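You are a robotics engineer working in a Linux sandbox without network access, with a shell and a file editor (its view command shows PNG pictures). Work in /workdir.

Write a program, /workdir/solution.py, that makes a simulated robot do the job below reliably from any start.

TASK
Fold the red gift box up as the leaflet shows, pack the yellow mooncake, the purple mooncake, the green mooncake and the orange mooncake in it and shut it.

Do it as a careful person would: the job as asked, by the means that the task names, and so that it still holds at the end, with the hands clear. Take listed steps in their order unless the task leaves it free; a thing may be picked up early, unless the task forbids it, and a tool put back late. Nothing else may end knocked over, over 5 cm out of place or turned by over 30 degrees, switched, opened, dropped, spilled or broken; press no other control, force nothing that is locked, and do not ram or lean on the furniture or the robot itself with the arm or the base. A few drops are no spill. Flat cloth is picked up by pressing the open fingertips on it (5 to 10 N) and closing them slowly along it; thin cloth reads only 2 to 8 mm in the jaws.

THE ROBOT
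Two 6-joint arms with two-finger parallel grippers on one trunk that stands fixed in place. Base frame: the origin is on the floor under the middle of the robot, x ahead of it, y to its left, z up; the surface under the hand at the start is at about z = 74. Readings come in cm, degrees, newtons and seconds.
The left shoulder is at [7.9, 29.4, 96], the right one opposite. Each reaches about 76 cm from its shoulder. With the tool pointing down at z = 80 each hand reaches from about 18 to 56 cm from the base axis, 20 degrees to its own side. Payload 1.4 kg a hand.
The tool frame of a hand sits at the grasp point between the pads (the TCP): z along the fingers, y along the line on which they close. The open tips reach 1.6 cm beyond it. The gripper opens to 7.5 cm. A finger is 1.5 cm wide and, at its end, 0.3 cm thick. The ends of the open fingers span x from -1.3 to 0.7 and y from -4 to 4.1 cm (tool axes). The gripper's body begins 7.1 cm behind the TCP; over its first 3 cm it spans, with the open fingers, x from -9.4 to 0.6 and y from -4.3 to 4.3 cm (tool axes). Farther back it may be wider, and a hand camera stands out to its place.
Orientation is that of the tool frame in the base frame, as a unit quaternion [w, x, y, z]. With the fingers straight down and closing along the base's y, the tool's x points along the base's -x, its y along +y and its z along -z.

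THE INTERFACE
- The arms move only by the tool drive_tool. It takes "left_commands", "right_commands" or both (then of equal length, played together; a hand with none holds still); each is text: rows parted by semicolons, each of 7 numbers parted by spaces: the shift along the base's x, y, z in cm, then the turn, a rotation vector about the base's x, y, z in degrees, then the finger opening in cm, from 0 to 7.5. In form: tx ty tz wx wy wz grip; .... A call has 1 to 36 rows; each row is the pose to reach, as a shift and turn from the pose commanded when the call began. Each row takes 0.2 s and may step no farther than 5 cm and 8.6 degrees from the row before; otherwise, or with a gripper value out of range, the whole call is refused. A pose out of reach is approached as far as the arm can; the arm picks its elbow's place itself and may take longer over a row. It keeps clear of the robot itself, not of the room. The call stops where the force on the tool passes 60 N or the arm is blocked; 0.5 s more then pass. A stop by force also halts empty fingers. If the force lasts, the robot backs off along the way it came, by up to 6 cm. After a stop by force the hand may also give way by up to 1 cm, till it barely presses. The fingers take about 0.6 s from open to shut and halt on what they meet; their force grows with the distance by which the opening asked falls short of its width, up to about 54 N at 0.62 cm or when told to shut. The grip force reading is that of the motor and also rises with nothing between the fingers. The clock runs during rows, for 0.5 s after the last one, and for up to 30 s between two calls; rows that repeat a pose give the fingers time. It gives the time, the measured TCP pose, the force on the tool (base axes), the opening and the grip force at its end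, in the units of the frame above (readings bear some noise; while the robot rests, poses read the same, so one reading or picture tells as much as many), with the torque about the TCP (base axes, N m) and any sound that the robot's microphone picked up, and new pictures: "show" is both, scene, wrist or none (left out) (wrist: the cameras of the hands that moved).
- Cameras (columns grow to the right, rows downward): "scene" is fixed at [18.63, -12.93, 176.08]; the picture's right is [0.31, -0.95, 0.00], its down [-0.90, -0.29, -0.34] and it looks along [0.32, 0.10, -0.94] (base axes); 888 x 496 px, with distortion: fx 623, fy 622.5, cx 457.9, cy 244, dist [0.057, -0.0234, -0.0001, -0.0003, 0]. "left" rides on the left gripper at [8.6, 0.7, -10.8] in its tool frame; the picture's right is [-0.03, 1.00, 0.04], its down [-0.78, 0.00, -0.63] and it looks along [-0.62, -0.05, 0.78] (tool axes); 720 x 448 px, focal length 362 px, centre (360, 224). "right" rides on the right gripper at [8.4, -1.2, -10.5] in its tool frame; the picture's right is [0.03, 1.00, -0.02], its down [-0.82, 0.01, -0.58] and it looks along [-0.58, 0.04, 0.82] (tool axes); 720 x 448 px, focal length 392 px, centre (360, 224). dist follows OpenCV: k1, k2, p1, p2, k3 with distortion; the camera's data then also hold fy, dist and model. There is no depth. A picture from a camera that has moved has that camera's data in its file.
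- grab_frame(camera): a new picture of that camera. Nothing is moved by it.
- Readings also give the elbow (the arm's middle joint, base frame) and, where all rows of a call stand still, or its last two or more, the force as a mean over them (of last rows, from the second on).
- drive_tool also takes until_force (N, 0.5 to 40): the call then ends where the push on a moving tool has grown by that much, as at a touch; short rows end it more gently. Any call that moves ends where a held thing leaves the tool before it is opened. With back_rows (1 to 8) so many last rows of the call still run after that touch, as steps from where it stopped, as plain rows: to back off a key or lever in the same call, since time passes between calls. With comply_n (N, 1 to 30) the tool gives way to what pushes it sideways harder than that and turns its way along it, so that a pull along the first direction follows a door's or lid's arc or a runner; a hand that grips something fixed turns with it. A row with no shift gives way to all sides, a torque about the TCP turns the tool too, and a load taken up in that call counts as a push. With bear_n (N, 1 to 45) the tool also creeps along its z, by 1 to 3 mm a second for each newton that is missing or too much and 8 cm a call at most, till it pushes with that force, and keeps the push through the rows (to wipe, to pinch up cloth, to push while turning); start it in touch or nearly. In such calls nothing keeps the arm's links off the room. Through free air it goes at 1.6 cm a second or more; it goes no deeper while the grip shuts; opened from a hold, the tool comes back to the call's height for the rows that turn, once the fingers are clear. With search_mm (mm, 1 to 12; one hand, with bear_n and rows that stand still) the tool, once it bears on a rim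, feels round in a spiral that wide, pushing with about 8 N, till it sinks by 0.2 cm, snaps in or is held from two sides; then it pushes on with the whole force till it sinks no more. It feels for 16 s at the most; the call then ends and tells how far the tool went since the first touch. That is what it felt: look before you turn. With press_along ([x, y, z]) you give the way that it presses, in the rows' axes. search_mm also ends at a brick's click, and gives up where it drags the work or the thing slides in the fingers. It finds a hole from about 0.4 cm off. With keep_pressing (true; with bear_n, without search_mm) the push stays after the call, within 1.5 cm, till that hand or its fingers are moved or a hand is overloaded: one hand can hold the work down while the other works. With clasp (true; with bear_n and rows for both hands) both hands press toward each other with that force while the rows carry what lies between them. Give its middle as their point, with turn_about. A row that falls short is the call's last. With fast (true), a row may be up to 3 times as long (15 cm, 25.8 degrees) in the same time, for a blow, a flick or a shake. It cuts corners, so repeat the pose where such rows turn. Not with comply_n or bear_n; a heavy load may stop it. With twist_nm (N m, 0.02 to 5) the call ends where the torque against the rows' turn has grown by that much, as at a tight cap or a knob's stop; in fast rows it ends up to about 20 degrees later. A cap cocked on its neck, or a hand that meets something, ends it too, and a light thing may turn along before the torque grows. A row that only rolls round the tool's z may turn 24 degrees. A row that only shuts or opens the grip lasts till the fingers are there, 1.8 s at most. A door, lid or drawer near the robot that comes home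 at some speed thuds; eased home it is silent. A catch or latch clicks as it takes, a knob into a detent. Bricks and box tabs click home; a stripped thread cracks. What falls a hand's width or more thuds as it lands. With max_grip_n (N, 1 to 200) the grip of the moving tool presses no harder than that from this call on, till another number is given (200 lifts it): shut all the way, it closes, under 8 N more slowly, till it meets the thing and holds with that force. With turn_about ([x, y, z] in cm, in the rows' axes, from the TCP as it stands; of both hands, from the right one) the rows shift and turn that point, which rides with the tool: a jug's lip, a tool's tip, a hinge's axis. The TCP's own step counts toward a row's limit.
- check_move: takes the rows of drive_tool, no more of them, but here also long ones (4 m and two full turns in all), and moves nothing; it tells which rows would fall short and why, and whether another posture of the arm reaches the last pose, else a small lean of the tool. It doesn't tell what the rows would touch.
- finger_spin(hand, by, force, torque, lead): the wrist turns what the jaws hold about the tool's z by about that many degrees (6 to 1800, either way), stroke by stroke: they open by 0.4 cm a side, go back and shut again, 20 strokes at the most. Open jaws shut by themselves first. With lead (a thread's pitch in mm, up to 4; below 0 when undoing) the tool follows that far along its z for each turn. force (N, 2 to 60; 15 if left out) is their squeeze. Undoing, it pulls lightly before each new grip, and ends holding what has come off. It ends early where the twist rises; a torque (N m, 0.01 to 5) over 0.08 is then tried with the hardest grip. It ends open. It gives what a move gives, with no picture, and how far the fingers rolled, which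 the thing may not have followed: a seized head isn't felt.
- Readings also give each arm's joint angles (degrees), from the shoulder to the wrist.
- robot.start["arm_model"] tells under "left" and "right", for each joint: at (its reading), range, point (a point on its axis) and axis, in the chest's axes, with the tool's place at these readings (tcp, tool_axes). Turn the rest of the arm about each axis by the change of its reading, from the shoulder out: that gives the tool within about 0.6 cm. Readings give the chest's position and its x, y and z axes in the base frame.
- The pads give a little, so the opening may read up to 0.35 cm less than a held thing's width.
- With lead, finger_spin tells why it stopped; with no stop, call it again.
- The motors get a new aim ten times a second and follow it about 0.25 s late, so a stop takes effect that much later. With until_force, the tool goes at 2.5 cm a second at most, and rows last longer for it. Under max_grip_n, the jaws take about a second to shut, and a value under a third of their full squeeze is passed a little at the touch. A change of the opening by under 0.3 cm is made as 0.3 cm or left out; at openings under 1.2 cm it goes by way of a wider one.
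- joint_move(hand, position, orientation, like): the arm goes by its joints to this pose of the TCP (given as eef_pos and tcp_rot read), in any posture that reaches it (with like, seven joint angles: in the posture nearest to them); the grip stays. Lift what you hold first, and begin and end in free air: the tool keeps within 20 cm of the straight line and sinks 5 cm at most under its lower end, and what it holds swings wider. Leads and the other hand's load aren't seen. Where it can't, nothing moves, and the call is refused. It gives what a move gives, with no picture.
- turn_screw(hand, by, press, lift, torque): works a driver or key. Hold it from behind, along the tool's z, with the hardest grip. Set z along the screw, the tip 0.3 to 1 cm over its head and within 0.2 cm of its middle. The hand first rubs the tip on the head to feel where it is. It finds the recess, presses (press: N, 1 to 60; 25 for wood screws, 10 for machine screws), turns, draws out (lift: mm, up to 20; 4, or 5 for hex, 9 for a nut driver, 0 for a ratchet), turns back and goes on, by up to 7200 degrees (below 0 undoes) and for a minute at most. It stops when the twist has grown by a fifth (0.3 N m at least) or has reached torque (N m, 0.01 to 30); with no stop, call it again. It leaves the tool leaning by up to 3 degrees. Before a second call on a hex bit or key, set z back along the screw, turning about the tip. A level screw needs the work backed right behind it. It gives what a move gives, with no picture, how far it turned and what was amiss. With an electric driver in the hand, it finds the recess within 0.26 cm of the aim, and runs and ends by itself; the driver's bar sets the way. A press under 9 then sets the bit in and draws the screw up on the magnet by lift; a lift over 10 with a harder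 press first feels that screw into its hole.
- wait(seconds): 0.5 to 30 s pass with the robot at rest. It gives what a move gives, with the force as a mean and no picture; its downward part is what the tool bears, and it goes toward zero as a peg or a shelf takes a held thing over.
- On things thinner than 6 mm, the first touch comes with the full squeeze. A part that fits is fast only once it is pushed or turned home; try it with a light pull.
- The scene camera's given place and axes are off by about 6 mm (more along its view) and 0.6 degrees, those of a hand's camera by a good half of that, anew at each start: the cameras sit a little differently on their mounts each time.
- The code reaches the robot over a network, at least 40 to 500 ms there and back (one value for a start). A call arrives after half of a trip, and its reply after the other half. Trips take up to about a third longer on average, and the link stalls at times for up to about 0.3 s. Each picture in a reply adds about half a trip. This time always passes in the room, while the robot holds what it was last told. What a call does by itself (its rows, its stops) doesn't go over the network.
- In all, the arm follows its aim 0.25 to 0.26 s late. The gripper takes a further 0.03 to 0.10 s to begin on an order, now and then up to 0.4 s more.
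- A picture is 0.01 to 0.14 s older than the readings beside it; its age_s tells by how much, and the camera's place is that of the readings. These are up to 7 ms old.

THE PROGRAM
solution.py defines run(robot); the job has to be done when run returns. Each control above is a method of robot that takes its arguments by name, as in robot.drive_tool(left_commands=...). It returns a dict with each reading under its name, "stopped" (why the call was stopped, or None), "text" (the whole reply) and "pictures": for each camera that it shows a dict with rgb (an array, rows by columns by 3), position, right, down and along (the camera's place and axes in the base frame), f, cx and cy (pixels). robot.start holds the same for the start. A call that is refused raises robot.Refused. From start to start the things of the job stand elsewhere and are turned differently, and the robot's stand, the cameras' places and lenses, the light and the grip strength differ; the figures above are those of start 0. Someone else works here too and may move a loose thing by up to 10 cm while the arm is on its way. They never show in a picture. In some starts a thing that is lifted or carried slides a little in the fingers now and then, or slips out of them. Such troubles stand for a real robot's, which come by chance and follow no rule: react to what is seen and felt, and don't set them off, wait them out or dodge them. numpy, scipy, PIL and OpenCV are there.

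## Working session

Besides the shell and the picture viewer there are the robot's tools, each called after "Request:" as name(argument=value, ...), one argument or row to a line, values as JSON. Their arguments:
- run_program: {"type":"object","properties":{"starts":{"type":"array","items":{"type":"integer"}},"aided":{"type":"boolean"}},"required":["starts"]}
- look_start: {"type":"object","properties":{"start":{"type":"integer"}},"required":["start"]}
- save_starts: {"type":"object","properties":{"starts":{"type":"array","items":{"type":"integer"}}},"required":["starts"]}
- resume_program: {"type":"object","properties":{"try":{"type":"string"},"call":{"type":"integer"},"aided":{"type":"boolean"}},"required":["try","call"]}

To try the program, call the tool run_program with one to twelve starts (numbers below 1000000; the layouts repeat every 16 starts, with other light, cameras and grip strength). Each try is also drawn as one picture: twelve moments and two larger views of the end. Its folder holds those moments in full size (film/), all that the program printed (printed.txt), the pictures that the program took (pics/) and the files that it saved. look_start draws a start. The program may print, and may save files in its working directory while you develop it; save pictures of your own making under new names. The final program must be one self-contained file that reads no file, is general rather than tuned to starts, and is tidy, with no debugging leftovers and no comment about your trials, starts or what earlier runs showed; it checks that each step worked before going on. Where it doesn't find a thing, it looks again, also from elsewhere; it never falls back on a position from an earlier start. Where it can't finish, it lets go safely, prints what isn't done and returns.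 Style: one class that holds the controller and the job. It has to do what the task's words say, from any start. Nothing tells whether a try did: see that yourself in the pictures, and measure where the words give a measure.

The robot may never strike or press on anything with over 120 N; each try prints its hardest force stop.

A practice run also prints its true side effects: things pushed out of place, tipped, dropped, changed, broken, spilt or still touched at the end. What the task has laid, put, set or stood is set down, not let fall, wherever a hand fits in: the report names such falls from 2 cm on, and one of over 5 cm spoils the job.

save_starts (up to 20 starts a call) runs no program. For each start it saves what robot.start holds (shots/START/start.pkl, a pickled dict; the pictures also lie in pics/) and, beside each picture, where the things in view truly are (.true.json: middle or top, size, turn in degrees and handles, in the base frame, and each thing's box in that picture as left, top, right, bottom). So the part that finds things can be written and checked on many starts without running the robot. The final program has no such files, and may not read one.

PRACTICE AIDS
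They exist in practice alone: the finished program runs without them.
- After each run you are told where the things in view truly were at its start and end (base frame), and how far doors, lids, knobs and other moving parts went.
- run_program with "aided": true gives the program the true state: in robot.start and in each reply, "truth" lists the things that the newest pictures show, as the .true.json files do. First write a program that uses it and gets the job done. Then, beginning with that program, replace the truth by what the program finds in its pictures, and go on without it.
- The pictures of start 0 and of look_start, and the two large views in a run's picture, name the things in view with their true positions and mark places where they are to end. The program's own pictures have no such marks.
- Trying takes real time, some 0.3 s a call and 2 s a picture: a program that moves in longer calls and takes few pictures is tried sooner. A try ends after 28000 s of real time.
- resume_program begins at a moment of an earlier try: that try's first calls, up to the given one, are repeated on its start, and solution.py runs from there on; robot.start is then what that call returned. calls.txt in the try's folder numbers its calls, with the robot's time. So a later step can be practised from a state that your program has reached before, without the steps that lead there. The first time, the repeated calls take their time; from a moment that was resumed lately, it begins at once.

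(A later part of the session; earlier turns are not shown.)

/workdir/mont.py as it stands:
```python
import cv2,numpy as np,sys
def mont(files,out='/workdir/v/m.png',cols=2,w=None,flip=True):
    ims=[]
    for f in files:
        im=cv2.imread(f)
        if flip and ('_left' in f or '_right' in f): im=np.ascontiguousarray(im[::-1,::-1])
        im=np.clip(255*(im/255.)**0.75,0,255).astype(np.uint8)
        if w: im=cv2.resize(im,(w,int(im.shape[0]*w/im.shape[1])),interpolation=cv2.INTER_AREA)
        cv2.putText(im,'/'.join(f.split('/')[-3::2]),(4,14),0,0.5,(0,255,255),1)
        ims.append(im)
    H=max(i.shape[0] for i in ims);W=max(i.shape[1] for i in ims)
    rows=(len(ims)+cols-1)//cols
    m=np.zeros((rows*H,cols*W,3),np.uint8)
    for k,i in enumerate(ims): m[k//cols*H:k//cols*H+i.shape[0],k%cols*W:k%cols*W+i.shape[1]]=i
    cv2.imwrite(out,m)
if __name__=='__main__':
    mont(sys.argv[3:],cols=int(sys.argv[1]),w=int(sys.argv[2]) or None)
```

Request:
run_program(
  starts=[304,305,306,307,308,309,310,311,312,313,314,315],
)

```text
start 304: the program ran to its end; ended at 1655 s after 959 calls; force stops 0; side effects: none; picture: runs/162_start304/film.png
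truly, at the start (base frame, cm): red gift box middle [41.1, 4.8, 74.2], turned -88.0 degrees; yellow mooncake middle [48.2, 31.4, 75.2], turned -49.0 degrees; red gift box inside top [41.5, 4.8, 74.3], turned -88.0 degrees; purple mooncake middle [59.1, -26.0, 75.2], turned -62.0 degrees; green mooncake middle [50.7, 41.9, 75.2], turned 158.0 degrees; orange mooncake middle [30.7, -20.9, 75.2], turned 83.0 degrees; red gift box left front ear middle [31.3, 16.9, 74.2], turned to -0.0 degrees (shut 90.0, open 0.0); red gift box front wall middle [31.6, 4.5, 74.2], turned to 0.0 degrees (shut 90.0, open 0.0); red gift box left outer wall middle [40.7, 17.8, 74.2], turned to 0.0 degrees (shut 90.0, open 0.0); red gift box left wall top middle [40.6, 21.3, 74.2], turned to 0.0 degrees (shut 90.0, open 0.0); red gift box left inner wall middle [40.5, 24.7, 74.2], turned to 0.0 degrees (shut 90.0, open 0.0); red gift box right front ear middle [32.0, -7.8, 74.2], turned to -0.0 degrees (shut 90.0, open 0.0); red gift box left back ear middle [50.1, 17.4, 74.2], turned to 0.0 degrees (shut 90.0, open 0.0); red gift box right outer wall middle [41.5, -8.2, 74.2], turned to 0.0 degrees (shut 90.0, open 0.0); red gift box right wall top middle [41.6, -11.7, 74.2], turned to 0.0 degrees (shut 90.0, open 0.0); red gift box right inner wall middle [41.7, -15.1, 74.2], turned to 0.0 degrees (shut 90.0, open 0.0)
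truly, at the end (base frame, cm): red gift box middle [45.6, 1.0, 74.2], turned -87.0 degrees; red gift box left wall top middle [45.1, 10.5, 80.5], turned to 91.2 degrees (shut 90.0, open 0.0); red gift box right wall top middle [46.1, -8.5, 80.5], turned to 93.6 degrees (shut 90.0, open 0.0); red gift box left outer wall middle [45.1, 10.9, 77.4], turned to 89.6 degrees (shut 90.0, open 0.0); red gift box left lid wing middle [45.2, 9.5, 77.9], turned to 96.5 degrees (shut 90.0, open 0.0); red gift box right outer wall middle [46.1, -8.8, 77.4], turned to 89.6 degrees (shut 90.0, open 0.0); red gift box right inner wall middle [46.0, -8.1, 77.3], turned to 85.7 degrees (shut 90.0, open 0.0); red gift box right lid wing middle [46.0, -7.4, 77.9], turned to 97.1 degrees (shut 90.0, open 0.0); red gift box lid middle [45.6, 1.0, 80.3], turned to 91.2 degrees (shut 90.0, open 0.0); red gift box front wall middle [39.1, 0.7, 77.3], turned to 89.4 degrees (shut 90.0, open 0.0); red gift box tuck flap middle [39.4, 0.7, 77.2], turned to 88.3 degrees (shut 90.0, open 0.0); red gift box back wall middle [51.9, 1.4, 77.4], turned to 90.9 degrees (shut 90.0, open 0.0)
truly, parts that move: red gift box left front ear turns from 90 (shut) to 0 (open) degrees: -0 at the start, -1.6 to 147 on the way, 89.6 at the end; red gift box front wall turns from 90 (shut) to 0 (open) degrees: 0 at the start, -1.6 to 135.8 on the way, 89.4 at the end; red gift box left outer wall turns from 90 (shut) to 0 (open) degrees: 0 at the start, -0.1 to 92.7 on the way, 89.6 at the end; red gift box left wall top turns from 90 (shut) to 0 (open) degrees: 0 at the start, -0.1 to 95 on the way, 91.2 at the end; red gift box left inner wall turns from 90 (shut) to 0 (open) degrees: 0 at the start, 0 to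 129.6 on the way, 88.1 at the end; red gift box right front ear turns from 90 (shut) to 0 (open) degrees: -0 at the start, -2.3 to 150.2 on the way, 89.6 at the end; red gift box left back ear turns from 90 (shut) to 0 (open) degrees: 0 at the start, 0 to 151.5 on the way, 89.6 at the end; red gift box right outer wall turns from 90 (shut) to 0 (open) degrees: 0 at the start, -0.1 to 90.5 on the way, 89.6 at the end

start 305: the program ran to its end; ended at 1546 s after 909 calls; force stops 0; side effects: none; picture: runs/162_start305/film.png
truly, at the start (base frame, cm): red gift box middle [30.5, -1.2, 73.3], turned -144.0 degrees; yellow mooncake middle [48.1, -42.2, 74.3], turned -24.0 degrees; red gift box inside top [30.7, -1.5, 73.5], turned -144.0 degrees; purple mooncake middle [36.5, 33.5, 74.3], turned 79.0 degrees; green mooncake middle [40.3, -34.8, 74.3], turned 64.0 degrees; orange mooncake middle [59.5, 36.4, 74.3], turned -41.0 degrees; red gift box left front ear middle [34.9, 13.7, 73.3], turned to -0.0 degrees (shut 90.0, open 0.0); red gift box front wall middle [24.9, 6.5, 73.3], turned to 0.0 degrees (shut 90.0, open 0.0); red gift box right back ear middle [26.1, -16.1, 73.3], turned to 0.0 degrees (shut 90.0, open 0.0); red gift box left outer wall middle [41.0, 6.5, 73.3], turned to 0.0 degrees (shut 90.0, open 0.0); red gift box left wall top middle [43.8, 8.6, 73.3], turned to 0.0 degrees (shut 90.0, open 0.0); red gift box right lid wing middle [32.9, -23.1, 73.3], turned to 0.0 degrees (shut 90.0, open 0.0); red gift box back wall middle [36.2, -8.9, 73.3], turned to -0.0 degrees (shut 90.0, open 0.0); red gift box right outer wall middle [20.0, -8.9, 73.3], turned to 0.0 degrees (shut 90.0, open 0.0); red gift box left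 inner wall middle [46.6, 10.6, 73.3], turned to 0.0 degrees (shut 90.0, open 0.0); red gift box lid middle [41.7, -16.5, 73.3], turned to -0.0 degrees (shut 90.0, open 0.0)
truly, at the end (base frame, cm): red gift box middle [44.7, 2.1, 73.3], turned -88.0 degrees; red gift box left wall top middle [44.3, 11.6, 79.6], turned to 90.1 degrees (shut 90.0, open 0.0); red gift box left outer wall middle [44.3, 12.0, 76.5], turned to 89.6 degrees (shut 90.0, open 0.0); red gift box left inner wall middle [44.4, 11.2, 76.5], turned to 89.2 degrees (shut 90.0, open 0.0); red gift box left lid wing middle [44.4, 10.6, 77.1], turned to 96.1 degrees (shut 90.0, open 0.0); red gift box right wall top middle [45.0, -7.4, 79.6], turned to 93.3 degrees (shut 90.0, open 0.0); red gift box right outer wall middle [45.0, -7.7, 76.5], turned to 89.6 degrees (shut 90.0, open 0.0); red gift box right inner wall middle [45.0, -7.0, 76.5], turned to 86.0 degrees (shut 90.0, open 0.0); red gift box right lid wing middle [45.0, -6.3, 77.1], turned to 96.5 degrees (shut 90.0, open 0.0); red gift box lid middle [44.7, 2.1, 79.4], turned to 91.5 degrees (shut 90.0, open 0.0); red gift box front wall middle [38.2, 1.9, 76.5], turned to 89.5 degrees (shut 90.0, open 0.0); red gift box tuck flap middle [38.6, 1.9, 76.4], turned to 88.1 degrees (shut 90.0, open 0.0); red gift box back wall middle [51.0, 2.3, 76.5], turned to 90.6 degrees (shut 90.0, open 0.0)
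truly, parts that move: red gift box left front ear turns from 90 (shut) to 0 (open) degrees: -0 at the start, -3 to 149.3 on the way, 89.6 at the end; red gift box front wall turns from 90 (shut) to 0 (open) degrees: 0 at the start, 0 to 136.8 on the way, 89.5 at the end; red gift box right back ear turns from 90 (shut) to 0 (open) degrees: 0 at the start, 0 to 153.6 on the way, 89.6 at the end; red gift box left outer wall turns from 90 (shut) to 0 (open) degrees: 0 at the start, -0.1 to 91.7 on the way, 89.6 at the end; red gift box left wall top turns from 90 (shut) to 0 (open) degrees: 0 at the start, 0 to 95 on the way, 90.1 at the end; red gift box right lid wing turns from 90 (shut) to 0 (open) degrees: 0 at the start, -1 to 162.7 on the way, 96.5 at the end; red gift box back wall turns from 90 (shut) to 0 (open) degrees: -0 at the start, -0.5 to 118.9 on the way, 90.6 at the end; red gift box right outer wall turns from 90 (shut) to 0 (open) degrees: 0 at the start, -0.1 to 90.6 on the way, 89.6 at the end

start 306: the program ran to its end; ended at 1577 s after 933 calls; force stops 0; side effects: none; picture: runs/162_start306/film.png
truly, at the start (base frame, cm): red gift box middle [31.3, 3.1, 75.1], turned -77.0 degrees; yellow mooncake middle [47.7, -17.3, 76.1], turned -56.0 degrees; red gift box inside top [31.7, 3.2, 75.2], turned -77.0 degrees; purple mooncake middle [26.5, 32.5, 76.1], turned -9.0 degrees; green mooncake middle [37.4, -28.9, 76.1], turned -58.0 degrees; orange mooncake middle [45.0, 39.2, 76.1], turned -109.0 degrees; red gift box left back ear middle [37.7, 17.3, 75.1], turned to 0.0 degrees (shut 90.0, open 0.0); red gift box right outer wall middle [34.2, -9.5, 75.1], turned to 0.0 degrees (shut 90.0, open 0.0);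 red gift box right wall top middle [35.0, -12.9, 75.1], turned to 0.0 degrees (shut 90.0, open 0.0); red gift box right front ear middle [24.8, -11.0, 75.1], turned to -0.0 degrees (shut 90.0, open 0.0); red gift box right inner wall middle [35.7, -16.3, 75.1], turned to 0.0 degrees (shut 90.0, open 0.0); red gift box left outer wall middle [28.4, 15.8, 75.1], turned to 0.0 degrees (shut 90.0, open 0.0); red gift box left wall top middle [27.6, 19.2, 75.1], turned to 0.0 degrees (shut 90.0, open 0.0); red gift box left inner wall middle [26.8, 22.5, 75.1], turned to 0.0 degrees (shut 90.0, open 0.0); red gift box left lid wing middle [47.4, 18.2, 75.1], turned to 0.0 degrees (shut 90.0, open 0.0); red gift box right back ear middle [43.2, -6.8, 75.1], turned to 0.0 degrees (shut 90.0, open 0.0)
truly, at the end (base frame, cm): red gift box middle [47.0, -2.4, 75.1], turned -93.0 degrees; yellow mooncake middle [50.1, -6.2, 76.4], turned -93.0 degrees; red gift box inside top [47.4, -2.4, 75.2], turned -93.0 degrees; purple mooncake middle [44.9, 1.2, 76.4], turned -93.0 degrees; green mooncake middle [44.5, -5.9, 76.4], turned -94.0 degrees; orange mooncake middle [50.6, 0.9, 76.4], turned 177.0 degrees; red gift box right wall top middle [46.4, -11.9, 81.4], turned to 88.9 degrees (shut 90.0, open 0.0); red gift box right outer wall middle [46.4, -12.2, 78.2], turned to 89.6 degrees (shut 90.0, open 0.0); red gift box right inner wall middle [46.4, -11.5, 78.3], turned to 90.5 degrees (shut 90.0, open 0.0); red gift box right lid wing middle [46.5, -10.8, 78.8], turned to 96.7 degrees (shut 90.0, open 0.0); red gift box left wall top middle [47.6, 7.1, 81.3], turned to 93.7 degrees (shut 90.0, open 0.0); red gift box left front ear middle [44.0, 7.3, 78.1], turned to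 89.6 degrees (shut 90.0, open 0.0); red gift box left outer wall middle [47.6, 7.4, 78.2], turned to 89.6 degrees (shut 90.0, open 0.0); red gift box left inner wall middle [47.5, 6.7, 78.2], turned to 85.6 degrees (shut 90.0, open 0.0); red gift box left lid wing middle [47.5, 6.0, 78.8], turned to 97.3 degrees (shut 90.0, open 0.0); red gift box front wall middle [40.6, -2.0, 78.2], turned to 89.3 degrees (shut 90.0, open 0.0)
truly, parts that move: red gift box left back ear turns from 90 (shut) to 0 (open) degrees: 0 at the start, 0 to 147.5 on the way, 89.6 at the end; red gift box right outer wall turns from 90 (shut) to 0 (open) degrees: 0 at the start, -0.1 to 90.9 on the way, 89.6 at the end; red gift box right wall top turns from 90 (shut) to 0 (open) degrees: 0 at the start, -0.5 to 92.4 on the way, 88.9 at the end; red gift box right front ear turns from 90 (shut) to 0 (open) degrees: -0 at the start, -2.1 to 149.2 on the way, 89.6 at the end; red gift box right inner wall turns from 90 (shut) to 0 (open) degrees: 0 at the start, 0 to 131.7 on the way, 90.5 at the end; red gift box left outer wall turns from 90 (shut) to 0 (open) degrees: 0 at the start, -0.1 to 90.5 on the way, 89.6 at the end; red gift box left wall top turns from 90 (shut) to 0 (open) degrees: 0 at the start, -0.2 to 95 on the way, 93.7 at the end; red gift box left inner wall turns from 90 (shut) to 0 (open) degrees: 0 at the start, 0 to 140.4 on the way, 85.6 at the end

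start 307: the program ran to its end; ended at 1678 s after 932 calls; force stops 0; side effects: none; picture: runs/162_start307/film.png
truly, at the start (base frame, cm): red gift box middle [41.1, -5.2, 75.0], turned -87.0 degrees; yellow mooncake middle [69.1, 21.0, 76.2], turned -87.0 degrees; red gift box inside top [41.5, -5.2, 75.2], turned -87.0 degrees; purple mooncake middle [35.0, -37.3, 76.2], turned 88.0 degrees; green mooncake middle [35.6, 38.4, 76.2], turned 167.0 degrees; orange mooncake middle [59.6, -29.0, 76.2], turned 36.0 degrees; red gift box right front ear middle [32.4, -18.1, 75.0], turned to -0.0 degrees (shut 90.0, open 0.0); red gift box left front ear middle [30.9, 6.6, 75.0], turned to -0.0 degrees (shut 90.0, open 0.0); red gift box front wall middle [31.6, -5.7, 75.0], turned to 0.0 degrees (shut 90.0, open 0.0); red gift box left wall top middle [40.1, 11.3, 75.0], turned to 0.0 degrees (shut 90.0, open 0.0); red gift box left inner wall middle [39.9, 14.7, 75.0], turned to 0.0 degrees (shut 90.0, open 0.0); red gift box left outer wall middle [40.3, 7.8, 75.0], turned to 0.0 degrees (shut 90.0, open 0.0); red gift box right outer wall middle [41.9, -18.2, 75.0], turned to 0.0 degrees (shut 90.0, open 0.0); red gift box right wall top middle [42.1, -21.6, 75.0], turned to 0.0 degrees (shut 90.0, open 0.0); red gift box right inner wall middle [42.3, -25.1, 75.0], turned to 0.0 degrees (shut 90.0, open 0.0); red gift box left back ear middle [49.8, 7.7, 75.0], turned to 0.0 degrees (shut 90.0, open 0.0)
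truly, at the end (base frame, cm): red gift box middle [44.3, 0.4, 75.0], turned -92.0 degrees; yellow mooncake middle [47.9, 3.8, 76.5], turned 178.0 degrees; red gift box inside top [44.7, 0.3, 75.2], turned -92.0 degrees; purple mooncake middle [47.6, -3.1, 76.5], turned 88.0 degrees; green mooncake middle [42.3, 3.7, 76.5], turned 88.0 degrees; orange mooncake middle [42.0, -3.2, 76.5], turned -2.0 degrees; red gift box right wall top middle [44.0, -9.2, 81.3], turned to 90.0 degrees (shut 90.0, open 0.0); red gift box left wall top middle [44.7, 9.9, 81.3], turned to 93.4 degrees (shut 90.0, open 0.0); red gift box left front ear middle [41.1, 10.0, 78.1], turned to 89.6 degrees (shut 90.0, open 0.0); red gift box right outer wall middle [43.9, -9.5, 78.2], turned to 89.6 degrees (shut 90.0, open 0.0); red gift box left outer wall middle [44.7, 10.2, 78.2], turned to 89.6 degrees (shut 90.0, open 0.0); red gift box right inner wall middle [44.0, -8.8, 78.2], turned to 89.4 degrees (shut 90.0, open 0.0); red gift box left inner wall middle [44.7, 9.5, 78.2], turned to 85.9 degrees (shut 90.0, open 0.0); red gift box right lid wing middle [44.0, -8.0, 78.8], turned to 97.8 degrees (shut 90.0, open 0.0); red gift box left lid wing middle [44.7, 8.8, 78.8], turned to 96.8 degrees (shut 90.0, open 0.0); red gift box front wall middle [37.9, 0.6, 78.2], turned to 89.4 degrees (shut 90.0, open 0.0)
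truly, parts that move: red gift box right front ear turns from 90 (shut) to 0 (open) degrees: -0 at the start, -1.3 to 148.2 on the way, 89.6 at the end; red gift box left front ear turns from 90 (shut) to 0 (open) degrees: -0 at the start, -3 to 151.6 on the way, 89.6 at the end; red gift box front wall turns from 90 (shut) to 0 (open) degrees: 0 at the start, -0.4 to 136.1 on the way, 89.4 at the end; red gift box left wall top turns from 90 (shut) to 0 (open) degrees: 0 at the start, 0 to 95 on the way, 93.4 at the end; red gift box left inner wall turns from 90 (shut) to 0 (open) degrees: 0 at the start, -0.2 to 138.6 on the way, 85.9 at the end; red gift box left outer wall turns from 90 (shut) to 0 (open) degrees: 0 at the start, -0.1 to 90.6 on the way, 89.6 at the end; red gift box right outer wall turns from 90 (shut) to 0 (open) degrees: 0 at the start, -0.7 to 91.3 on the way, 89.6 at the end; red gift box right wall top turns from 90 (shut) to 0 (open) degrees: 0 at the start, -0.2 to 93.7 on the way, 90 at the end

start 308: the program ran to its end; ended at 1631 s after 912 calls; force stops 0; side effects: none; picture: runs/162_start308/film.png
truly, at the start (base frame, cm): red gift box middle [37.2, 1.9, 73.3], turned -87.0 degrees; yellow mooncake middle [52.5, 18.7, 74.3], turned -144.0 degrees; red gift box inside top [37.6, 1.9, 73.4], turned -87.0 degrees; purple mooncake middle [40.0, -32.6, 74.3], turned 38.0 degrees; green mooncake middle [28.5, -21.5, 74.3], turned 18.0 degrees; orange mooncake middle [44.8, 35.9, 74.3], turned -119.0 degrees; red gift box left outer wall middle [36.6, 14.9, 73.3], turned to 0.0 degrees (shut 90.0, open 0.0); red gift box right inner wall middle [38.2, -18.0, 73.3], turned to 0.0 degrees (shut 90.0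, open 0.0); red gift box left wall top middle [36.5, 18.3, 73.3], turned to 0.0 degrees (shut 90.0, open 0.0); red gift box right wall top middle [38.0, -14.6, 73.3], turned to 0.0 degrees (shut 90.0, open 0.0); red gift box right outer wall middle [37.8, -11.1, 73.3], turned to 0.0 degrees (shut 90.0, open 0.0); red gift box left inner wall middle [36.3, 21.8, 73.3], turned to 0.0 degrees (shut 90.0, open 0.0); red gift box left front ear middle [27.3, 13.8, 73.3], turned to -0.0 degrees (shut 90.0, open 0.0); red gift box left back ear middle [46.1, 14.7, 73.3], turned to 0.0 degrees (shut 90.0, open 0.0); red gift box right front ear middle [28.4, -10.9, 73.3], turned to -0.0 degrees (shut 90.0, open 0.0); red gift box right back ear middle [47.2, -10.0, 73.3], turned to 0.0 degrees (shut 90.0, open 0.0)
truly, at the end (base frame, cm): red gift box middle [45.0, 1.8, 73.3], turned -90.0 degrees; yellow mooncake middle [48.6, 5.0, 74.6], turned 180.0 degrees; red gift box inside top [45.4, 1.8, 73.4], turned -90.0 degrees; purple mooncake middle [43.3, -1.6, 74.6], turned 0.0 degrees; green mooncake middle [48.6, -1.8, 74.6], turned 90.0 degrees; orange mooncake middle [43.3, 5.2, 74.6], turned 180.0 degrees; red gift box left wall top middle [45.1, 11.3, 79.6], turned to 93.6 degrees (shut 90.0, open 0.0); red gift box left outer wall middle [45.1, 11.6, 76.4], turned to 89.6 degrees (shut 90.0, open 0.0); red gift box left inner wall middle [45.1, 10.9, 76.4], turned to 85.7 degrees (shut 90.0, open 0.0); red gift box left lid wing middle [45.1, 10.1, 77.0], turned to 98.9 degrees (shut 90.0, open 0.0); red gift box right wall top middle [45.0, -7.8, 79.6], turned to 91.8 degrees (shut 90.0, open 0.0); red gift box right outer wall middle [45.0, -8.1, 76.4], turned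 to 89.6 degrees (shut 90.0, open 0.0); red gift box right inner wall middle [45.0, -7.4, 76.4], turned to 87.5 degrees (shut 90.0, open 0.0); red gift box right lid wing middle [45.0, -6.6, 77.0], turned to 99.3 degrees (shut 90.0, open 0.0); red gift box lid middle [45.1, 1.8, 79.3], turned to 91.5 degrees (shut 90.0, open 0.0); red gift box front wall middle [38.6, 1.8, 76.4], turned to 89.5 degrees (shut 90.0, open 0.0)
truly, parts that move: red gift box left outer wall turns from 90 (shut) to 0 (open) degrees: 0 at the start, -0.1 to 91.5 on the way, 89.6 at the end; red gift box right inner wall turns from 90 (shut) to 0 (open) degrees: 0 at the start, -0.3 to 139.1 on the way, 87.5 at the end; red gift box left wall top turns from 90 (shut) to 0 (open) degrees: 0 at the start, -0.2 to 94.9 on the way, 93.6 at the end; red gift box right wall top turns from 90 (shut) to 0 (open) degrees: 0 at the start, -0.3 to 95 on the way, 91.8 at the end; red gift box right outer wall turns from 90 (shut) to 0 (open) degrees: 0 at the start, -0.1 to 90.5 on the way, 89.6 at the end; red gift box left inner wall turns from 90 (shut) to 0 (open) degrees: 0 at the start, -0.1 to 128.9 on the way, 85.7 at the end; red gift box left front ear turns from 90 (shut) to 0 (open) degrees: -0 at the start, -1.4 to 145.8 on the way, 89.6 at the end; red gift box left back ear turns from 90 (shut) to 0 (open) degrees: 0 at the start, 0 to 150 on the way, 89.6 at the end

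start 309: the program ran to its end; ended at 1718 s after 871 calls; force stops 0; side effects: none; picture: runs/162_start309/film.png
truly, at the start (base frame, cm): red gift box middle [32.4, -5.8, 75.0], turned -108.0 degrees; yellow mooncake middle [38.5, 33.1, 76.0], turned -167.0 degrees; red gift box inside top [32.7, -5.9, 75.1], turned -108.0 degrees; purple mooncake middle [34.0, -49.9, 76.0], turned 70.0 degrees; green mooncake middle [47.4, -32.9, 76.0], turned -75.0 degrees; orange mooncake middle [50.1, 15.8, 76.0], turned 141.0 degrees; red gift box right outer wall middle [28.3, -18.2, 75.0], turned to 0.0 degrees (shut 90.0, open 0.0); red gift box right wall top middle [27.2, -21.5, 75.0], turned to 0.0 degrees (shut 90.0, open 0.0); red gift box right inner wall middle [26.2, -24.7, 75.0], turned to 0.0 degrees (shut 90.0, open 0.0); red gift box right back ear middle [37.5, -20.5, 75.0], turned to 0.0 degrees (shut 90.0, open 0.0); red gift box right front ear middle [19.6, -14.6, 75.0], turned to -0.0 degrees (shut 90.0, open 0.0); red gift box back wall middle [41.5, -8.8, 75.0], turned to -0.0 degrees (shut 90.0, open 0.0); red gift box front wall middle [23.3, -2.9, 75.0], turned to 0.0 degrees (shut 90.0, open 0.0); red gift box right lid wing middle [47.1, -22.2, 75.0], turned to 0.0 degrees (shut 90.0, open 0.0); red gift box lid middle [50.4, -11.7, 75.0], turned to -0.0 degrees (shut 90.0, open 0.0); red gift box left outer wall middle [36.4, 6.5, 75.0], turned to 0.0 degrees (shut 90.0, open 0.0)
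truly, at the end (base frame, cm): red gift box middle [46.6, -0.3, 75.0], turned -90.0 degrees; red gift box right wall top middle [46.6, -9.8, 81.2], turned to 93.7 degrees (shut 90.0, open 0.0); red gift box left wall top middle [46.7, 9.2, 81.3], turned to 89.1 degrees (shut 90.0, open 0.0); red gift box right outer wall middle [46.6, -10.2, 78.1], turned to 89.6 degrees (shut 90.0, open 0.0); red gift box left outer wall middle [46.7, 9.5, 78.1], turned to 89.6 degrees (shut 90.0, open 0.0); red gift box right inner wall middle [46.6, -9.5, 78.1], turned to 85.7 degrees (shut 90.0, open 0.0); red gift box right lid wing middle [46.7, -8.7, 78.7], turned to 97.3 degrees (shut 90.0, open 0.0); red gift box left inner wall middle [46.7, 8.8, 78.2], turned to 90.3 degrees (shut 90.0, open 0.0); red gift box left lid wing middle [46.7, 8.1, 78.7], turned to 96.7 degrees (shut 90.0, open 0.0); red gift box front wall middle [40.2, -0.3, 78.1], turned to 89.5 degrees (shut 90.0, open 0.0); red gift box lid middle [46.7, -0.3, 81.0], turned to 91.3 degrees (shut 90.0, open 0.0); red gift box back wall middle [53.0, -0.3, 78.1], turned to 90.8 degrees (shut 90.0, open 0.0)
truly, parts that move: red gift box right outer wall turns from 90 (shut) to 0 (open) degrees: 0 at the start, -0.1 to 90.5 on the way, 89.6 at the end; red gift box right wall top turns from 90 (shut) to 0 (open) degrees: 0 at the start, 0 to 95 on the way, 93.7 at the end; red gift box right inner wall turns from 90 (shut) to 0 (open) degrees: 0 at the start, 0 to 136.9 on the way, 85.7 at the end; red gift box right back ear turns from 90 (shut) to 0 (open) degrees: 0 at the start, 0 to 150.9 on the way, 89.6 at the end; red gift box right front ear turns from 90 (shut) to 0 (open) degrees: -0 at the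 start, -2.6 to 146.1 on the way, 89.6 at the end; red gift box back wall turns from 90 (shut) to 0 (open) degrees: -0 at the start, -0 to 110.4 on the way, 90.8 at the end; red gift box front wall turns from 90 (shut) to 0 (open) degrees: 0 at the start, 0 to 135.7 on the way, 89.5 at the end; red gift box right lid wing turns from 90 (shut) to 0 (open) degrees: 0 at the start, -0.3 to 164.7 on the way, 97.3 at the end

start 310: the program ran to its end; ended at 2162 s after 975 calls; force stops 0; side effects: none; picture: runs/162_start310/film.png
truly, at the start (base frame, cm): red gift box middle [45.2, 13.5, 73.2], turned -53.0 degrees; yellow mooncake middle [69.6, -20.7, 74.2], turned 40.0 degrees; red gift box inside top [45.5, 13.8, 73.4], turned -53.0 degrees; purple mooncake middle [53.0, 46.9, 74.2], turned -135.0 degrees; green mooncake middle [58.6, -10.8, 74.2], turned 88.0 degrees; orange mooncake middle [39.5, 40.7, 74.2], turned -163.0 degrees; red gift box front wall middle [37.6, 7.7, 73.2], turned to 0.0 degrees (shut 90.0, open 0.0); red gift box right front ear middle [45.2, -2.0, 73.2], turned to -0.0 degrees (shut 90.0, open 0.0); red gift box left front ear middle [30.2, 17.6, 73.2], turned to -0.0 degrees (shut 90.0, open 0.0); red gift box left wall top middle [35.2, 26.6, 73.2], turned to 0.0 degrees (shut 90.0, open 0.0); red gift box left inner wall middle [33.1, 29.3, 73.2], turned to 0.0 degrees (shut 90.0, open 0.0); red gift box left outer wall middle [37.3, 23.8, 73.2], turned to 0.0 degrees (shut 90.0, open 0.0); red gift box left back ear middle [45.2, 29.1, 73.2], turned to 0.0 degrees (shut 90.0, open 0.0); red gift box right outer wall middle [53.1, 3.2, 73.2], turned to 0.0 degrees (shut 90.0, open 0.0); red gift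 box right wall top middle [55.2, 0.4, 73.2], turned to 0.0 degrees (shut 90.0, open 0.0); red gift box right inner wall middle [57.3, -2.3, 73.2], turned to 0.0 degrees (shut 90.0, open 0.0)
truly, at the end (base frame, cm): red gift box middle [46.1, 2.0, 73.2], turned -88.0 degrees; yellow mooncake middle [49.7, -1.5, 74.5], turned 2.0 degrees; red gift box inside top [46.5, 2.0, 73.4], turned -88.0 degrees; purple mooncake middle [44.1, 5.4, 74.5], turned -178.0 degrees; green mooncake middle [49.4, 5.6, 74.5], turned 92.0 degrees; orange mooncake middle [44.3, -1.4, 74.5], turned -179.0 degrees; red gift box left wall top middle [45.7, 11.5, 79.5], turned to 93.0 degrees (shut 90.0, open 0.0); red gift box left outer wall middle [45.7, 11.9, 76.4], turned to 89.6 degrees (shut 90.0, open 0.0); red gift box left lid wing middle [45.8, 10.5, 77.0], turned to 96.2 degrees (shut 90.0, open 0.0); red gift box right wall top middle [46.4, -7.5, 79.5], turned to 89.9 degrees (shut 90.0, open 0.0); red gift box right outer wall middle [46.4, -7.8, 76.4], turned to 89.6 degrees (shut 90.0, open 0.0); red gift box right inner wall middle [46.4, -7.1, 76.4], turned to 89.4 degrees (shut 90.0, open 0.0); red gift box right lid wing middle [46.4, -6.4, 77.0], turned to 97.3 degrees (shut 90.0, open 0.0); red gift box right back ear middle [49.9, -7.4, 76.2], turned to 89.6 degrees (shut 90.0, open 0.0); red gift box lid middle [46.1, 2.0, 79.3], turned to 91.3 degrees (shut 90.0, open 0.0); red gift box front wall middle [39.6, 1.8, 76.4], turned to 89.4 degrees (shut 90.0, open 0.0)
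truly, parts that move: red gift box front wall turns from 90 (shut) to 0 (open) degrees: 0 at the start, -0.1 to 135.9 on the way, 89.4 at the end; red gift box right front ear turns from 90 (shut) to 0 (open) degrees: -0 at the start, -4.6 to 150.5 on the way, 89.6 at the end; red gift box left front ear turns from 90 (shut) to 0 (open) degrees: -0 at the start, -1.7 to 147.9 on the way, 89.6 at the end; red gift box left wall top turns from 90 (shut) to 0 (open) degrees: 0 at the start, 0 to 94.1 on the way, 93 at the end; red gift box left inner wall turns from 90 (shut) to 0 (open) degrees: 0 at the start, 0 to 128.9 on the way, 86.3 at the end; red gift box left outer wall turns from 90 (shut) to 0 (open) degrees: 0 at the start, -0.2 to 91.2 on the way, 89.6 at the end; red gift box left back ear turns from 90 (shut) to 0 (open) degrees: 0 at the start, 0 to 148 on the way, 89.6 at the end; red gift box right outer wall turns from 90 (shut) to 0 (open) degrees: 0 at the start, -0.1 to 90.5 on the way, 89.6 at the end

start 311: the program ran to its end; ended at 285 s after 147 calls; force stops 0; side effects: none; picture: runs/162_start311/film.png
truly, at the start (base frame, cm): red gift box middle [41.7, 15.5, 75.0], turned -70.0 degrees; yellow mooncake middle [61.6, 51.1, 76.0], turned 44.0 degrees; red gift box inside top [42.0, 15.7, 75.2], turned -70.0 degrees; purple mooncake middle [50.2, -21.0, 76.0], turned -5.0 degrees; green mooncake middle [70.4, 4.7, 76.0], turned -14.0 degrees; orange mooncake middle [49.6, 43.8, 76.0], turned 20.0 degrees; red gift box left inner wall middle [34.7, 34.2, 75.0], turned to 0.0 degrees (shut 90.0, open 0.0); red gift box left wall top middle [35.9, 31.0, 75.0], turned to 0.0 degrees (shut 90.0, open 0.0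); red gift box left front ear middle [28.5, 23.8, 75.0], turned to -0.0 degrees (shut 90.0, open 0.0); red gift box left outer wall middle [37.1, 27.7, 75.0], turned to 0.0 degrees (shut 90.0, open 0.0); red gift box left back ear middle [46.2, 30.4, 75.0], turned to 0.0 degrees (shut 90.0, open 0.0); red gift box right front ear middle [37.1, 0.7, 75.0], turned to -0.0 degrees (shut 90.0, open 0.0)
truly, at the end (base frame, cm): red gift box middle [41.7, 15.5, 75.0], turned -70.0 degrees; yellow mooncake middle [30.9, 63.4, 76.0], turned 53.0 degrees; red gift box inside top [42.0, 15.7, 75.2], turned -70.0 degrees; purple mooncake middle [50.2, -21.0, 76.0], turned -5.0 degrees; green mooncake middle [75.8, 2.2, 76.0], turned -15.0 degrees; orange mooncake middle [49.6, 43.8, 76.0], turned 20.0 degrees; red gift box left inner wall middle [34.7, 34.2, 75.0], turned to 0.0 degrees (shut 90.0, open 0.0); red gift box left wall top middle [35.9, 31.0, 75.0], turned to 0.0 degrees (shut 90.0, open 0.0); red gift box left outer wall middle [37.1, 27.7, 75.0], turned to 0.0 degrees (shut 90.0, open 0.0); red gift box left front ear middle [28.5, 23.8, 75.0], turned to -0.0 degrees (shut 90.0, open 0.0); red gift box left back ear middle [46.2, 30.4, 75.0], turned to 0.0 degrees (shut 90.0, open 0.0); red gift box front wall middle [32.7, 12.2, 75.0], turned to 0.0 degrees (shut 90.0, open 0.0); red gift box left lid wing middle [55.7, 32.6, 75.0], turned to 0.0 degrees (shut 90.0, open 0.0); red gift box back wall middle [50.6, 18.9, 75.0], turned to -0.0 degrees (shut 90.0, open 0.0); red gift box lid middle [59.4, 22.2, 75.0], turned to -0.0 degrees (shut 90.0, open 0.0); red gift box right outer wall middle [46.2, 3.4, 75.0], turned to 0.0 degrees (shut 90.0, open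 0.0)
truly, parts that move: red gift box left inner wall turns from 90 (shut) to 0 (open) degrees: 0 at the start, 0 to 0 on the way, 0 at the end; red gift box left wall top turns from 90 (shut) to 0 (open) degrees: 0 at the start, 0 to 0 on the way, 0 at the end; red gift box left front ear turns from 90 (shut) to 0 (open) degrees: -0 at the start, -0 to -0 on the way, -0 at the end; red gift box left outer wall turns from 90 (shut) to 0 (open) degrees: 0 at the start, 0 to 0 on the way, 0 at the end; red gift box left back ear turns from 90 (shut) to 0 (open) degrees: 0 at the start, 0 to 0 on the way, 0 at the end; red gift box right front ear turns from 90 (shut) to 0 (open) degrees: -0 at the start, -0 to -0 on the way, -0 at the end; red gift box right inner wall turns from 90 (shut) to 0 (open) degrees: 0 at the start, 0 to 0 on the way, 0 at the end; red gift box right wall top turns from 90 (shut) to 0 (open) degrees: 0 at the start, 0 to 0 on the way, 0 at the end
In trying to move the green mooncake aside, the green mooncake cannot be picked up.
In trying to move the green mooncake aside, the green mooncake cannot be picked up.
In trying to move the green mooncake aside, the green mooncake cannot be picked up.
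In trying to move the green mooncake aside, the green mooncake cannot be picked up.
Stopped, as I could not move the green mooncake aside. Not done: find the mooncakes and make room; stand the front and back walls up; turn the ears in; roll the side walls over; pack the mooncakes; fold the wings and the tuck; shut the lid.

start 312: the program ran to its end; ended at 1866 s after 1021 calls; force stops 0; side effects: none; picture: runs/162_start312/film.png
truly, at the start (base frame, cm): red gift box middle [23.3, -22.5, 73.8], turned -130.0 degrees; yellow mooncake middle [29.8, 1.9, 74.9], turned -100.0 degrees; red gift box inside top [23.6, -22.7, 74.0], turned -130.0 degrees; purple mooncake middle [9.1, -51.0, 74.9], turned -94.0 degrees; green mooncake middle [49.8, -13.6, 74.9], turned 99.0 degrees; orange mooncake middle [4.3, -59.7, 74.9], turned 1.0 degrees; red gift box left front ear middle [24.1, -7.0, 73.8], turned to -0.0 degrees (shut 90.0, open 0.0); red gift box left outer wall middle [31.7, -12.6, 73.8], turned to 0.0 degrees (shut 90.0, open 0.0); red gift box left wall top middle [33.9, -9.9, 73.8], turned to 0.0 degrees (shut 90.0, open 0.0); red gift box left inner wall middle [36.2, -7.3, 73.8], turned to 0.0 degrees (shut 90.0, open 0.0); red gift box front wall middle [16.0, -16.3, 73.8], turned to 0.0 degrees (shut 90.0, open 0.0); red gift box left back ear middle [38.5, -19.1, 73.8], turned to 0.0 degrees (shut 90.0, open 0.0); red gift box right inner wall middle [10.4, -37.7, 73.8], turned to 0.0 degrees (shut 90.0, open 0.0); red gift box back wall middle [30.6, -28.7, 73.8], turned to -0.0 degrees (shut 90.0, open 0.0); red gift box right back ear middle [22.5, -38.0, 73.8], turned to 0.0 degrees (shut 90.0, open 0.0); red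 gift box right outer wall middle [14.9, -32.4, 73.8], turned to 0.0 degrees (shut 90.0, open 0.0)
truly, at the end (base frame, cm): red gift box right wall top middle [43.8, -11.8, 80.2], turned to 83.3 degrees (shut 90.0, open 0.0); leaflet middle [54.2, -49.8, 86.9], turned -128.0 degrees; red gift box right outer wall middle [43.8, -12.1, 77.0], turned to 89.6 degrees (shut 90.0, open 0.0); red gift box right inner wall middle [43.8, -11.4, 77.1], turned to 96.0 degrees (shut 90.0, open 0.0); red gift box right lid wing middle [43.9, -10.6, 77.6], turned to 98.0 degrees (shut 90.0, open 0.0); red gift box left wall top middle [44.3, 7.3, 80.1], turned to 88.2 degrees (shut 90.0, open 0.0); door middle [19.4, 67.8, 99.6], turned to 0.0 degrees (shut 0.0, open 100.0); red gift box left outer wall middle [44.4, 7.6, 77.0], turned to 89.6 degrees (shut 90.0, open 0.0); red gift box left inner wall middle [44.3, 6.9, 77.0], turned to 91.1 degrees (shut 90.0, open 0.0); red gift box left lid wing middle [44.4, 6.2, 77.5], turned to 96.4 degrees (shut 90.0, open 0.0); red gift box lid middle [44.2, -2.3, 79.9], turned to 91.5 degrees (shut 90.0, open 0.0); red gift box front wall middle [37.6, -2.1, 76.9], turned to 89.6 degrees (shut 90.0, open 0.0); red gift box tuck flap middle [38.0, -2.1, 76.8], turned to 88.1 degrees (shut 90.0, open 0.0); red gift box back wall middle [50.4, -2.4, 77.0], turned to 90.6 degrees (shut 90.0, open 0.0)
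truly, parts that move: red gift box left front ear turns from 90 (shut) to 0 (open) degrees: -0 at the start, -2.8 to 155 on the way, 89.6 at the end; red gift box left outer wall turns from 90 (shut) to 0 (open) degrees: 0 at the start, -0.1 to 90.5 on the way, 89.6 at the end; red gift box left wall top turns from 90 (shut) to 0 (open) degrees: 0 at the start, 0 to 94 on the way, 88.2 at the end; red gift box left inner wall turns from 90 (shut) to 0 (open) degrees: 0 at the start, 0 to 142 on the way, 91.1 at the end; red gift box front wall turns from 90 (shut) to 0 (open) degrees: 0 at the start, 0 to 134.8 on the way, 89.6 at the end; red gift box left back ear turns from 90 (shut) to 0 (open) degrees: 0 at the start, 0 to 145.9 on the way, 89.6 at the end; red gift box right inner wall turns from 90 (shut) to 0 (open) degrees: 0 at the start, 0 to 128 on the way, 96 at the end; red gift box back wall turns from 90 (shut) to 0 (open) degrees: -0 at the start, -0.2 to 106.4 on the way, 90.6 at the end

start 313: the program ran to its end; ended at 1628 s after 903 calls; force stops 0; side effects: none; picture: runs/162_start313/film.png
truly, at the start (base frame, cm): red gift box middle [34.4, 10.7, 73.5], turned -80.0 degrees; yellow mooncake middle [30.8, 46.2, 74.5], turned -71.0 degrees; red gift box inside top [34.8, 10.7, 73.6], turned -80.0 degrees; purple mooncake middle [57.3, -25.2, 74.5], turned -88.0 degrees; green mooncake middle [23.1, 39.9, 74.5], turned 102.0 degrees; orange mooncake middle [49.3, -12.5, 74.5], turned -6.0 degrees; red gift box left inner wall middle [30.8, 30.3, 73.5], turned to 0.0 degrees (shut 90.0, open 0.0); red gift box left wall top middle [31.4, 26.9, 73.5], turned to 0.0 degrees (shut 90.0, open 0.0); red gift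 box left outer wall middle [32.0, 23.5, 73.5], turned to 0.0 degrees (shut 90.0, open 0.0); red gift box left front ear middle [22.9, 21.1, 73.5], turned to -0.0 degrees (shut 90.0, open 0.0); red gift box left back ear middle [41.4, 24.5, 73.5], turned to 0.0 degrees (shut 90.0, open 0.0); red gift box left lid wing middle [51.2, 25.0, 73.5], turned to 0.0 degrees (shut 90.0, open 0.0); red gift box front wall middle [25.0, 8.9, 73.5], turned to 0.0 degrees (shut 90.0, open 0.0); red gift box back wall middle [43.8, 12.4, 73.5], turned to -0.0 degrees (shut 90.0, open 0.0); red gift box lid middle [53.0, 14.1, 73.5], turned to -0.0 degrees (shut 90.0, open 0.0); red gift box right inner wall middle [38.0, -8.9, 73.5], turned to 0.0 degrees (shut 90.0, open 0.0)
truly, at the end (base frame, cm): red gift box middle [45.7, 0.6, 73.5], turned -88.0 degrees; red gift box left wall top middle [45.4, 10.1, 79.8], turned to 89.1 degrees (shut 90.0, open 0.0); red gift box right wall top middle [46.1, -9.0, 79.7], turned to 93.5 degrees (shut 90.0, open 0.0); red gift box left outer wall middle [45.4, 10.4, 76.6], turned to 89.6 degrees (shut 90.0, open 0.0); red gift box left inner wall middle [45.4, 9.7, 76.7], turned to 90.3 degrees (shut 90.0, open 0.0); red gift box left lid wing middle [45.5, 9.0, 77.2], turned to 95.8 degrees (shut 90.0, open 0.0); red gift box right outer wall middle [46.1, -9.3, 76.6], turned to 89.6 degrees (shut 90.0, open 0.0); red gift box right inner wall middle [46.0, -8.6, 76.6], turned to 85.8 degrees (shut 90.0, open 0.0); red gift box right lid wing middle [46.0, -7.9, 77.2], turned to 95.0 degrees (shut 90.0, open 0.0); red gift box lid middle [45.8, 0.6, 79.5], turned to 91.3 degrees (shut 90.0, open 0.0); red gift box front wall middle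 [39.3, 0.3, 76.6], turned to 89.4 degrees (shut 90.0, open 0.0); red gift box tuck flap middle [39.6, 0.3, 76.5], turned to 88.3 degrees (shut 90.0, open 0.0); red gift box back wall middle [52.1, 0.8, 76.6], turned to 90.9 degrees (shut 90.0, open 0.0)
truly, parts that move: red gift box left inner wall turns from 90 (shut) to 0 (open) degrees: 0 at the start, 0 to 129.7 on the way, 90.3 at the end; red gift box left wall top turns from 90 (shut) to 0 (open) degrees: 0 at the start, 0 to 93 on the way, 89.1 at the end; red gift box left outer wall turns from 90 (shut) to 0 (open) degrees: 0 at the start, -0.4 to 91.3 on the way, 89.6 at the end; red gift box left front ear turns from 90 (shut) to 0 (open) degrees: -0 at the start, -2 to 145.1 on the way, 89.6 at the end; red gift box left back ear turns from 90 (shut) to 0 (open) degrees: 0 at the start, 0 to 147.6 on the way, 89.6 at the end; red gift box left lid wing turns from 90 (shut) to 0 (open) degrees: 0 at the start, -0.9 to 160.8 on the way, 95.8 at the end; red gift box front wall turns from 90 (shut) to 0 (open) degrees: 0 at the start, -0.9 to 135.9 on the way, 89.4 at the end; red gift box back wall turns from 90 (shut) to 0 (open) degrees: -0 at the start, -0.1 to 107.9 on the way, 90.9 at the end

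start 314: the program ran to its end; ended at 1808 s after 935 calls; force stops 1, the hardest at 60 N; side effects: none; picture: runs/162_start314/film.png
truly, at the start (base frame, cm): red gift box middle [39.6, -2.0, 74.6], turned -65.0 degrees; yellow mooncake middle [38.3, -30.8, 75.6], turned -17.0 degrees; red gift box inside top [40.0, -1.8, 74.7], turned -65.0 degrees; purple mooncake middle [59.1, -28.3, 75.6], turned -82.0 degrees; green mooncake middle [42.0, 27.1, 75.6], turned 94.0 degrees; orange mooncake middle [51.6, 26.7, 75.6], turned -147.0 degrees; red gift box left wall top middle [32.6, 13.0, 74.6], turned to 0.0 degrees (shut 90.0, open 0.0); red gift box left inner wall middle [31.2, 16.1, 74.6], turned to 0.0 degrees (shut 90.0, open 0.0); red gift box left outer wall middle [34.1, 9.8, 74.6], turned to 0.0 degrees (shut 90.0, open 0.0); red gift box left front ear middle [25.9, 5.2, 74.6], turned to -0.0 degrees (shut 90.0, open 0.0); red gift box left back ear middle [42.9, 13.2, 74.6], turned to 0.0 degrees (shut 90.0, open 0.0); red gift box front wall middle [31.0, -6.0, 74.6], turned to 0.0 degrees (shut 90.0, open 0.0); red gift box back wall middle [48.3, 2.1, 74.6], turned to -0.0 degrees (shut 90.0, open 0.0); red gift box left lid wing middle [52.2, 16.1, 74.6], turned to 0.0 degrees (shut 90.0, open 0.0); red gift box lid middle [56.8, 6.1, 74.6], turned to -0.0 degrees (shut 90.0, open 0.0); red gift box right front ear middle [36.3, -17.2, 74.6], turned to -0.0 degrees (shut 90.0, open 0.0)
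truly, at the end (base frame, cm): red gift box middle [46.6, -0.6, 74.6], turned -91.0 degrees; red gift box left wall top middle [46.8, 8.9, 80.9], turned to 87.0 degrees (shut 90.0, open 0.0); red gift box right wall top middle [46.3, -10.1, 80.9], turned to 94.0 degrees (shut 90.0, open 0.0); red gift box left outer wall middle [46.8, 9.2, 77.8], turned to 89.6 degrees (shut 90.0, open 0.0); red gift box right outer wall middle [46.3, -10.5, 77.8], turned to 89.6 degrees (shut 90.0, open 0.0); red gift box left inner wall middle [46.8, 8.5, 77.8], turned to 92.4 degrees (shut 90.0, open 0.0); red gift box left lid wing middle [46.8, 7.8, 78.3], turned to 96.4 degrees (shut 90.0, open 0.0); red gift box right inner wall middle [46.3, -9.8, 77.7], turned to 85.4 degrees (shut 90.0, open 0.0); red gift box right lid wing middle [46.4, -8.9, 78.3], turned to 100.0 degrees (shut 90.0, open 0.0); red gift box front wall middle [40.1, -0.5, 77.7], turned to 89.4 degrees (shut 90.0, open 0.0); red gift box tuck flap middle [40.5, -0.5, 77.6], turned to 88.2 degrees (shut 90.0, open 0.0); red gift box lid middle [46.7, -0.6, 80.7], turned to 91.4 degrees (shut 90.0, open 0.0); red gift box back wall middle [52.9, -0.8, 77.8], turned to 90.7 degrees (shut 90.0, open 0.0)
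truly, parts that move: red gift box left wall top turns from 90 (shut) to 0 (open) degrees: 0 at the start, -0.3 to 90.6 on the way, 87 at the end; red gift box left inner wall turns from 90 (shut) to 0 (open) degrees: 0 at the start, -0.4 to 132.8 on the way, 92.4 at the end; red gift box left outer wall turns from 90 (shut) to 0 (open) degrees: 0 at the start, -0.1 to 91.3 on the way, 89.6 at the end; red gift box left front ear turns from 90 (shut) to 0 (open) degrees: -0 at the start, -3.4 to 148.1 on the way, 89.6 at the end; red gift box left back ear turns from 90 (shut) to 0 (open) degrees: 0 at the start, 0 to 147.4 on the way, 90 at the end; red gift box front wall turns from 90 (shut) to 0 (open) degrees: 0 at the start, -0.6 to 137 on the way, 89.4 at the end; red gift box back wall turns from 90 (shut) to 0 (open) degrees: -0 at the start, -0 to 115.8 on the way, 90.7 at the end; red gift box left lid wing turns from 90 (shut) to 0 (open) degrees: 0 at the start, -3.3 to 164.3 on the way, 96.4 at the end
In trying to fold the back wall, the left hand was stopped: stopped in row 1 (right hand): the force on the tool passed its limit at 60 N (the readings are from after the stop); the commanded pose is now the measured one.

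start 315: the program ran to its end; ended at 1759 s after 876 calls; force stops 0; side effects: none; picture: runs/162_start315/film.png
truly, at the start (base frame, cm): red gift box middle [45.4, 11.4, 74.9], turned -70.0 degrees; yellow mooncake middle [41.2, 40.2, 75.9], turned -82.0 degrees; red gift box inside top [45.8, 11.5, 75.0], turned -70.0 degrees; purple mooncake middle [48.7, -27.0, 75.9], turned -24.0 degrees; green mooncake middle [58.0, 44.9, 75.9], turned 175.0 degrees; orange mooncake middle [48.0, -18.7, 75.9], turned -123.0 degrees; red gift box left inner wall middle [38.6, 30.1, 74.9], turned to 0.0 degrees (shut 90.0, open 0.0); red gift box left wall top middle [39.8, 26.8, 74.9], turned to 0.0 degrees (shut 90.0, open 0.0); red gift box left front ear middle [32.3, 19.7, 74.9], turned to -0.0 degrees (shut 90.0, open 0.0); red gift box left outer wall middle [41.0, 23.6, 74.9], turned to 0.0 degrees (shut 90.0, open 0.0); door middle [-13.5, 74.3, 100.6], turned to 0.0 degrees (shut 0.0, open 100.0); red gift box right front ear middle [40.8, -3.5, 74.9], turned to -0.0 degrees (shut 90.0, open 0.0); red gift box left back ear middle [50.0, 26.2, 74.9], turned to 0.0 degrees (shut 90.0, open 0.0)
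truly, at the end (base frame, cm): red gift box middle [45.4, -0.7, 74.9], turned -89.0 degrees; red gift box right wall top middle [45.6, -10.2, 81.1], turned to 93.8 degrees (shut 90.0, open 0.0); red gift box left wall top middle [45.3, 8.8, 81.2], turned to 87.2 degrees (shut 90.0, open 0.0); red gift box right outer wall middle [45.6, -10.5, 78.0], turned to 89.6 degrees (shut 90.0, open 0.0); red gift box right inner wall middle [45.6, -9.8, 78.0], turned to 85.6 degrees (shut 90.0, open 0.0); red gift box right lid wing middle [45.6, -9.1, 78.6], turned to 97.8 degrees (shut 90.0, open 0.0); red gift box left outer wall middle [45.3, 9.2, 78.0], turned to 89.6 degrees (shut 90.0, open 0.0); red gift box left inner wall middle [45.3, 8.5, 78.1], turned to 92.1 degrees (shut 90.0, open 0.0); red gift box left lid wing middle [45.3, 7.7, 78.6], turned to 97.5 degrees (shut 90.0, open 0.0); red gift box front wall middle [39.0, -0.8, 78.0], turned to 89.5 degrees (shut 90.0, open 0.0); red gift box tuck flap middle [39.3, -0.8, 77.9], turned to 88.1 degrees (shut 90.0, open 0.0); red gift box lid middle [45.5, -0.7, 80.9], turned to 91.5 degrees (shut 90.0, open 0.0); red gift box back wall middle [51.8, -0.6, 78.0], turned to 90.6 degrees (shut 90.0, open 0.0)
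truly, parts that move: red gift box left inner wall turns from 90 (shut) to 0 (open) degrees: 0 at the start, -0.4 to 129.2 on the way, 92.1 at the end; red gift box left wall top turns from 90 (shut) to 0 (open) degrees: 0 at the start, -0.3 to 90 on the way, 87.2 at the end; red gift box left front ear turns from 90 (shut) to 0 (open) degrees: -0 at the start, -2.6 to 148.1 on the way, 89.6 at the end; red gift box left outer wall turns from 90 (shut) to 0 (open) degrees: 0 at the start, -0.1 to 91.4 on the way, 89.6 at the end; door turns from 0 (shut) to 100 (open) degrees: 0 at the start, 0 to 0 on the way, 0 at the end; red gift box right front ear turns from 90 (shut) to 0 (open) degrees: -0 at the start, -3.3 to 150.4 on the way, 89.6 at the end; red gift box left back ear turns from 90 (shut) to 0 (open) degrees: 0 at the start, 0 to 150.3 on the way, 89.6 at the end; red gift box right inner wall turns from 90 (shut) to 0 (open) degrees: 0 at the start, -0.5 to 138.6 on the way, 85.6 at the end
```

```bash
cd /workdir && for d in runs/162_*; do echo "== $d"; cut -c1-220 $d/printed.txt | head -12; done; cat pk.py; python3 pk.py 162
```

```text
== runs/162_start304
== runs/162_start305
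== runs/162_start306
== runs/162_start307
== runs/162_start308
== runs/162_start309
== runs/162_start310
== runs/162_start311
In trying to move the green mooncake aside, the green mooncake cannot be picked up.
In trying to move the green mooncake aside, the green mooncake cannot be picked up.
In trying to move the green mooncake aside, the green mooncake cannot be picked up.
In trying to move the green mooncake aside, the green mooncake cannot be picked up.
Stopped, as I could not move the green mooncake aside. Not done: find the mooncakes and make room; stand the front and back walls up; turn the ears in; roll the side walls over; pack the mooncakes; fold the wings and the
== runs/162_start312
== runs/162_start313
== runs/162_start314
In trying to fold the back wall, the left hand was stopped: stopped in row 1 (right hand): the force on the tool passed its limit at 60 N (the readings are from after the stop); the commanded pose is now the measured one
== runs/162_start315
# last wrist picture before the lid is lowered: the one with most purple+green pixels among the late ones
import sys,glob,cv2,numpy as np,os
out=[]
for d in sorted(glob.glob('runs/%s_*'%sys.argv[1])):
    fs=sorted([f for f in glob.glob(d+'/pics/*.png') if 'scene' not in f],key=lambda f:int(os.path.basename(f).split('_')[0]))[-7:]
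    def sc(f):
        h=cv2.cvtColor(cv2.imread(f),cv2.COLOR_BGR2HSV).astype(int);ok=(h[...,1]>70)&(h[...,2]>40)
        return min((ok&(h[...,0]>45)&(h[...,0]<85)).sum(),(ok&(h[...,0]>120)&(h[...,0]<160)).sum())
    out.append(max(fs,key=sc))
os.system('python3 mont.py 4 450 '+' '.join(out))
```

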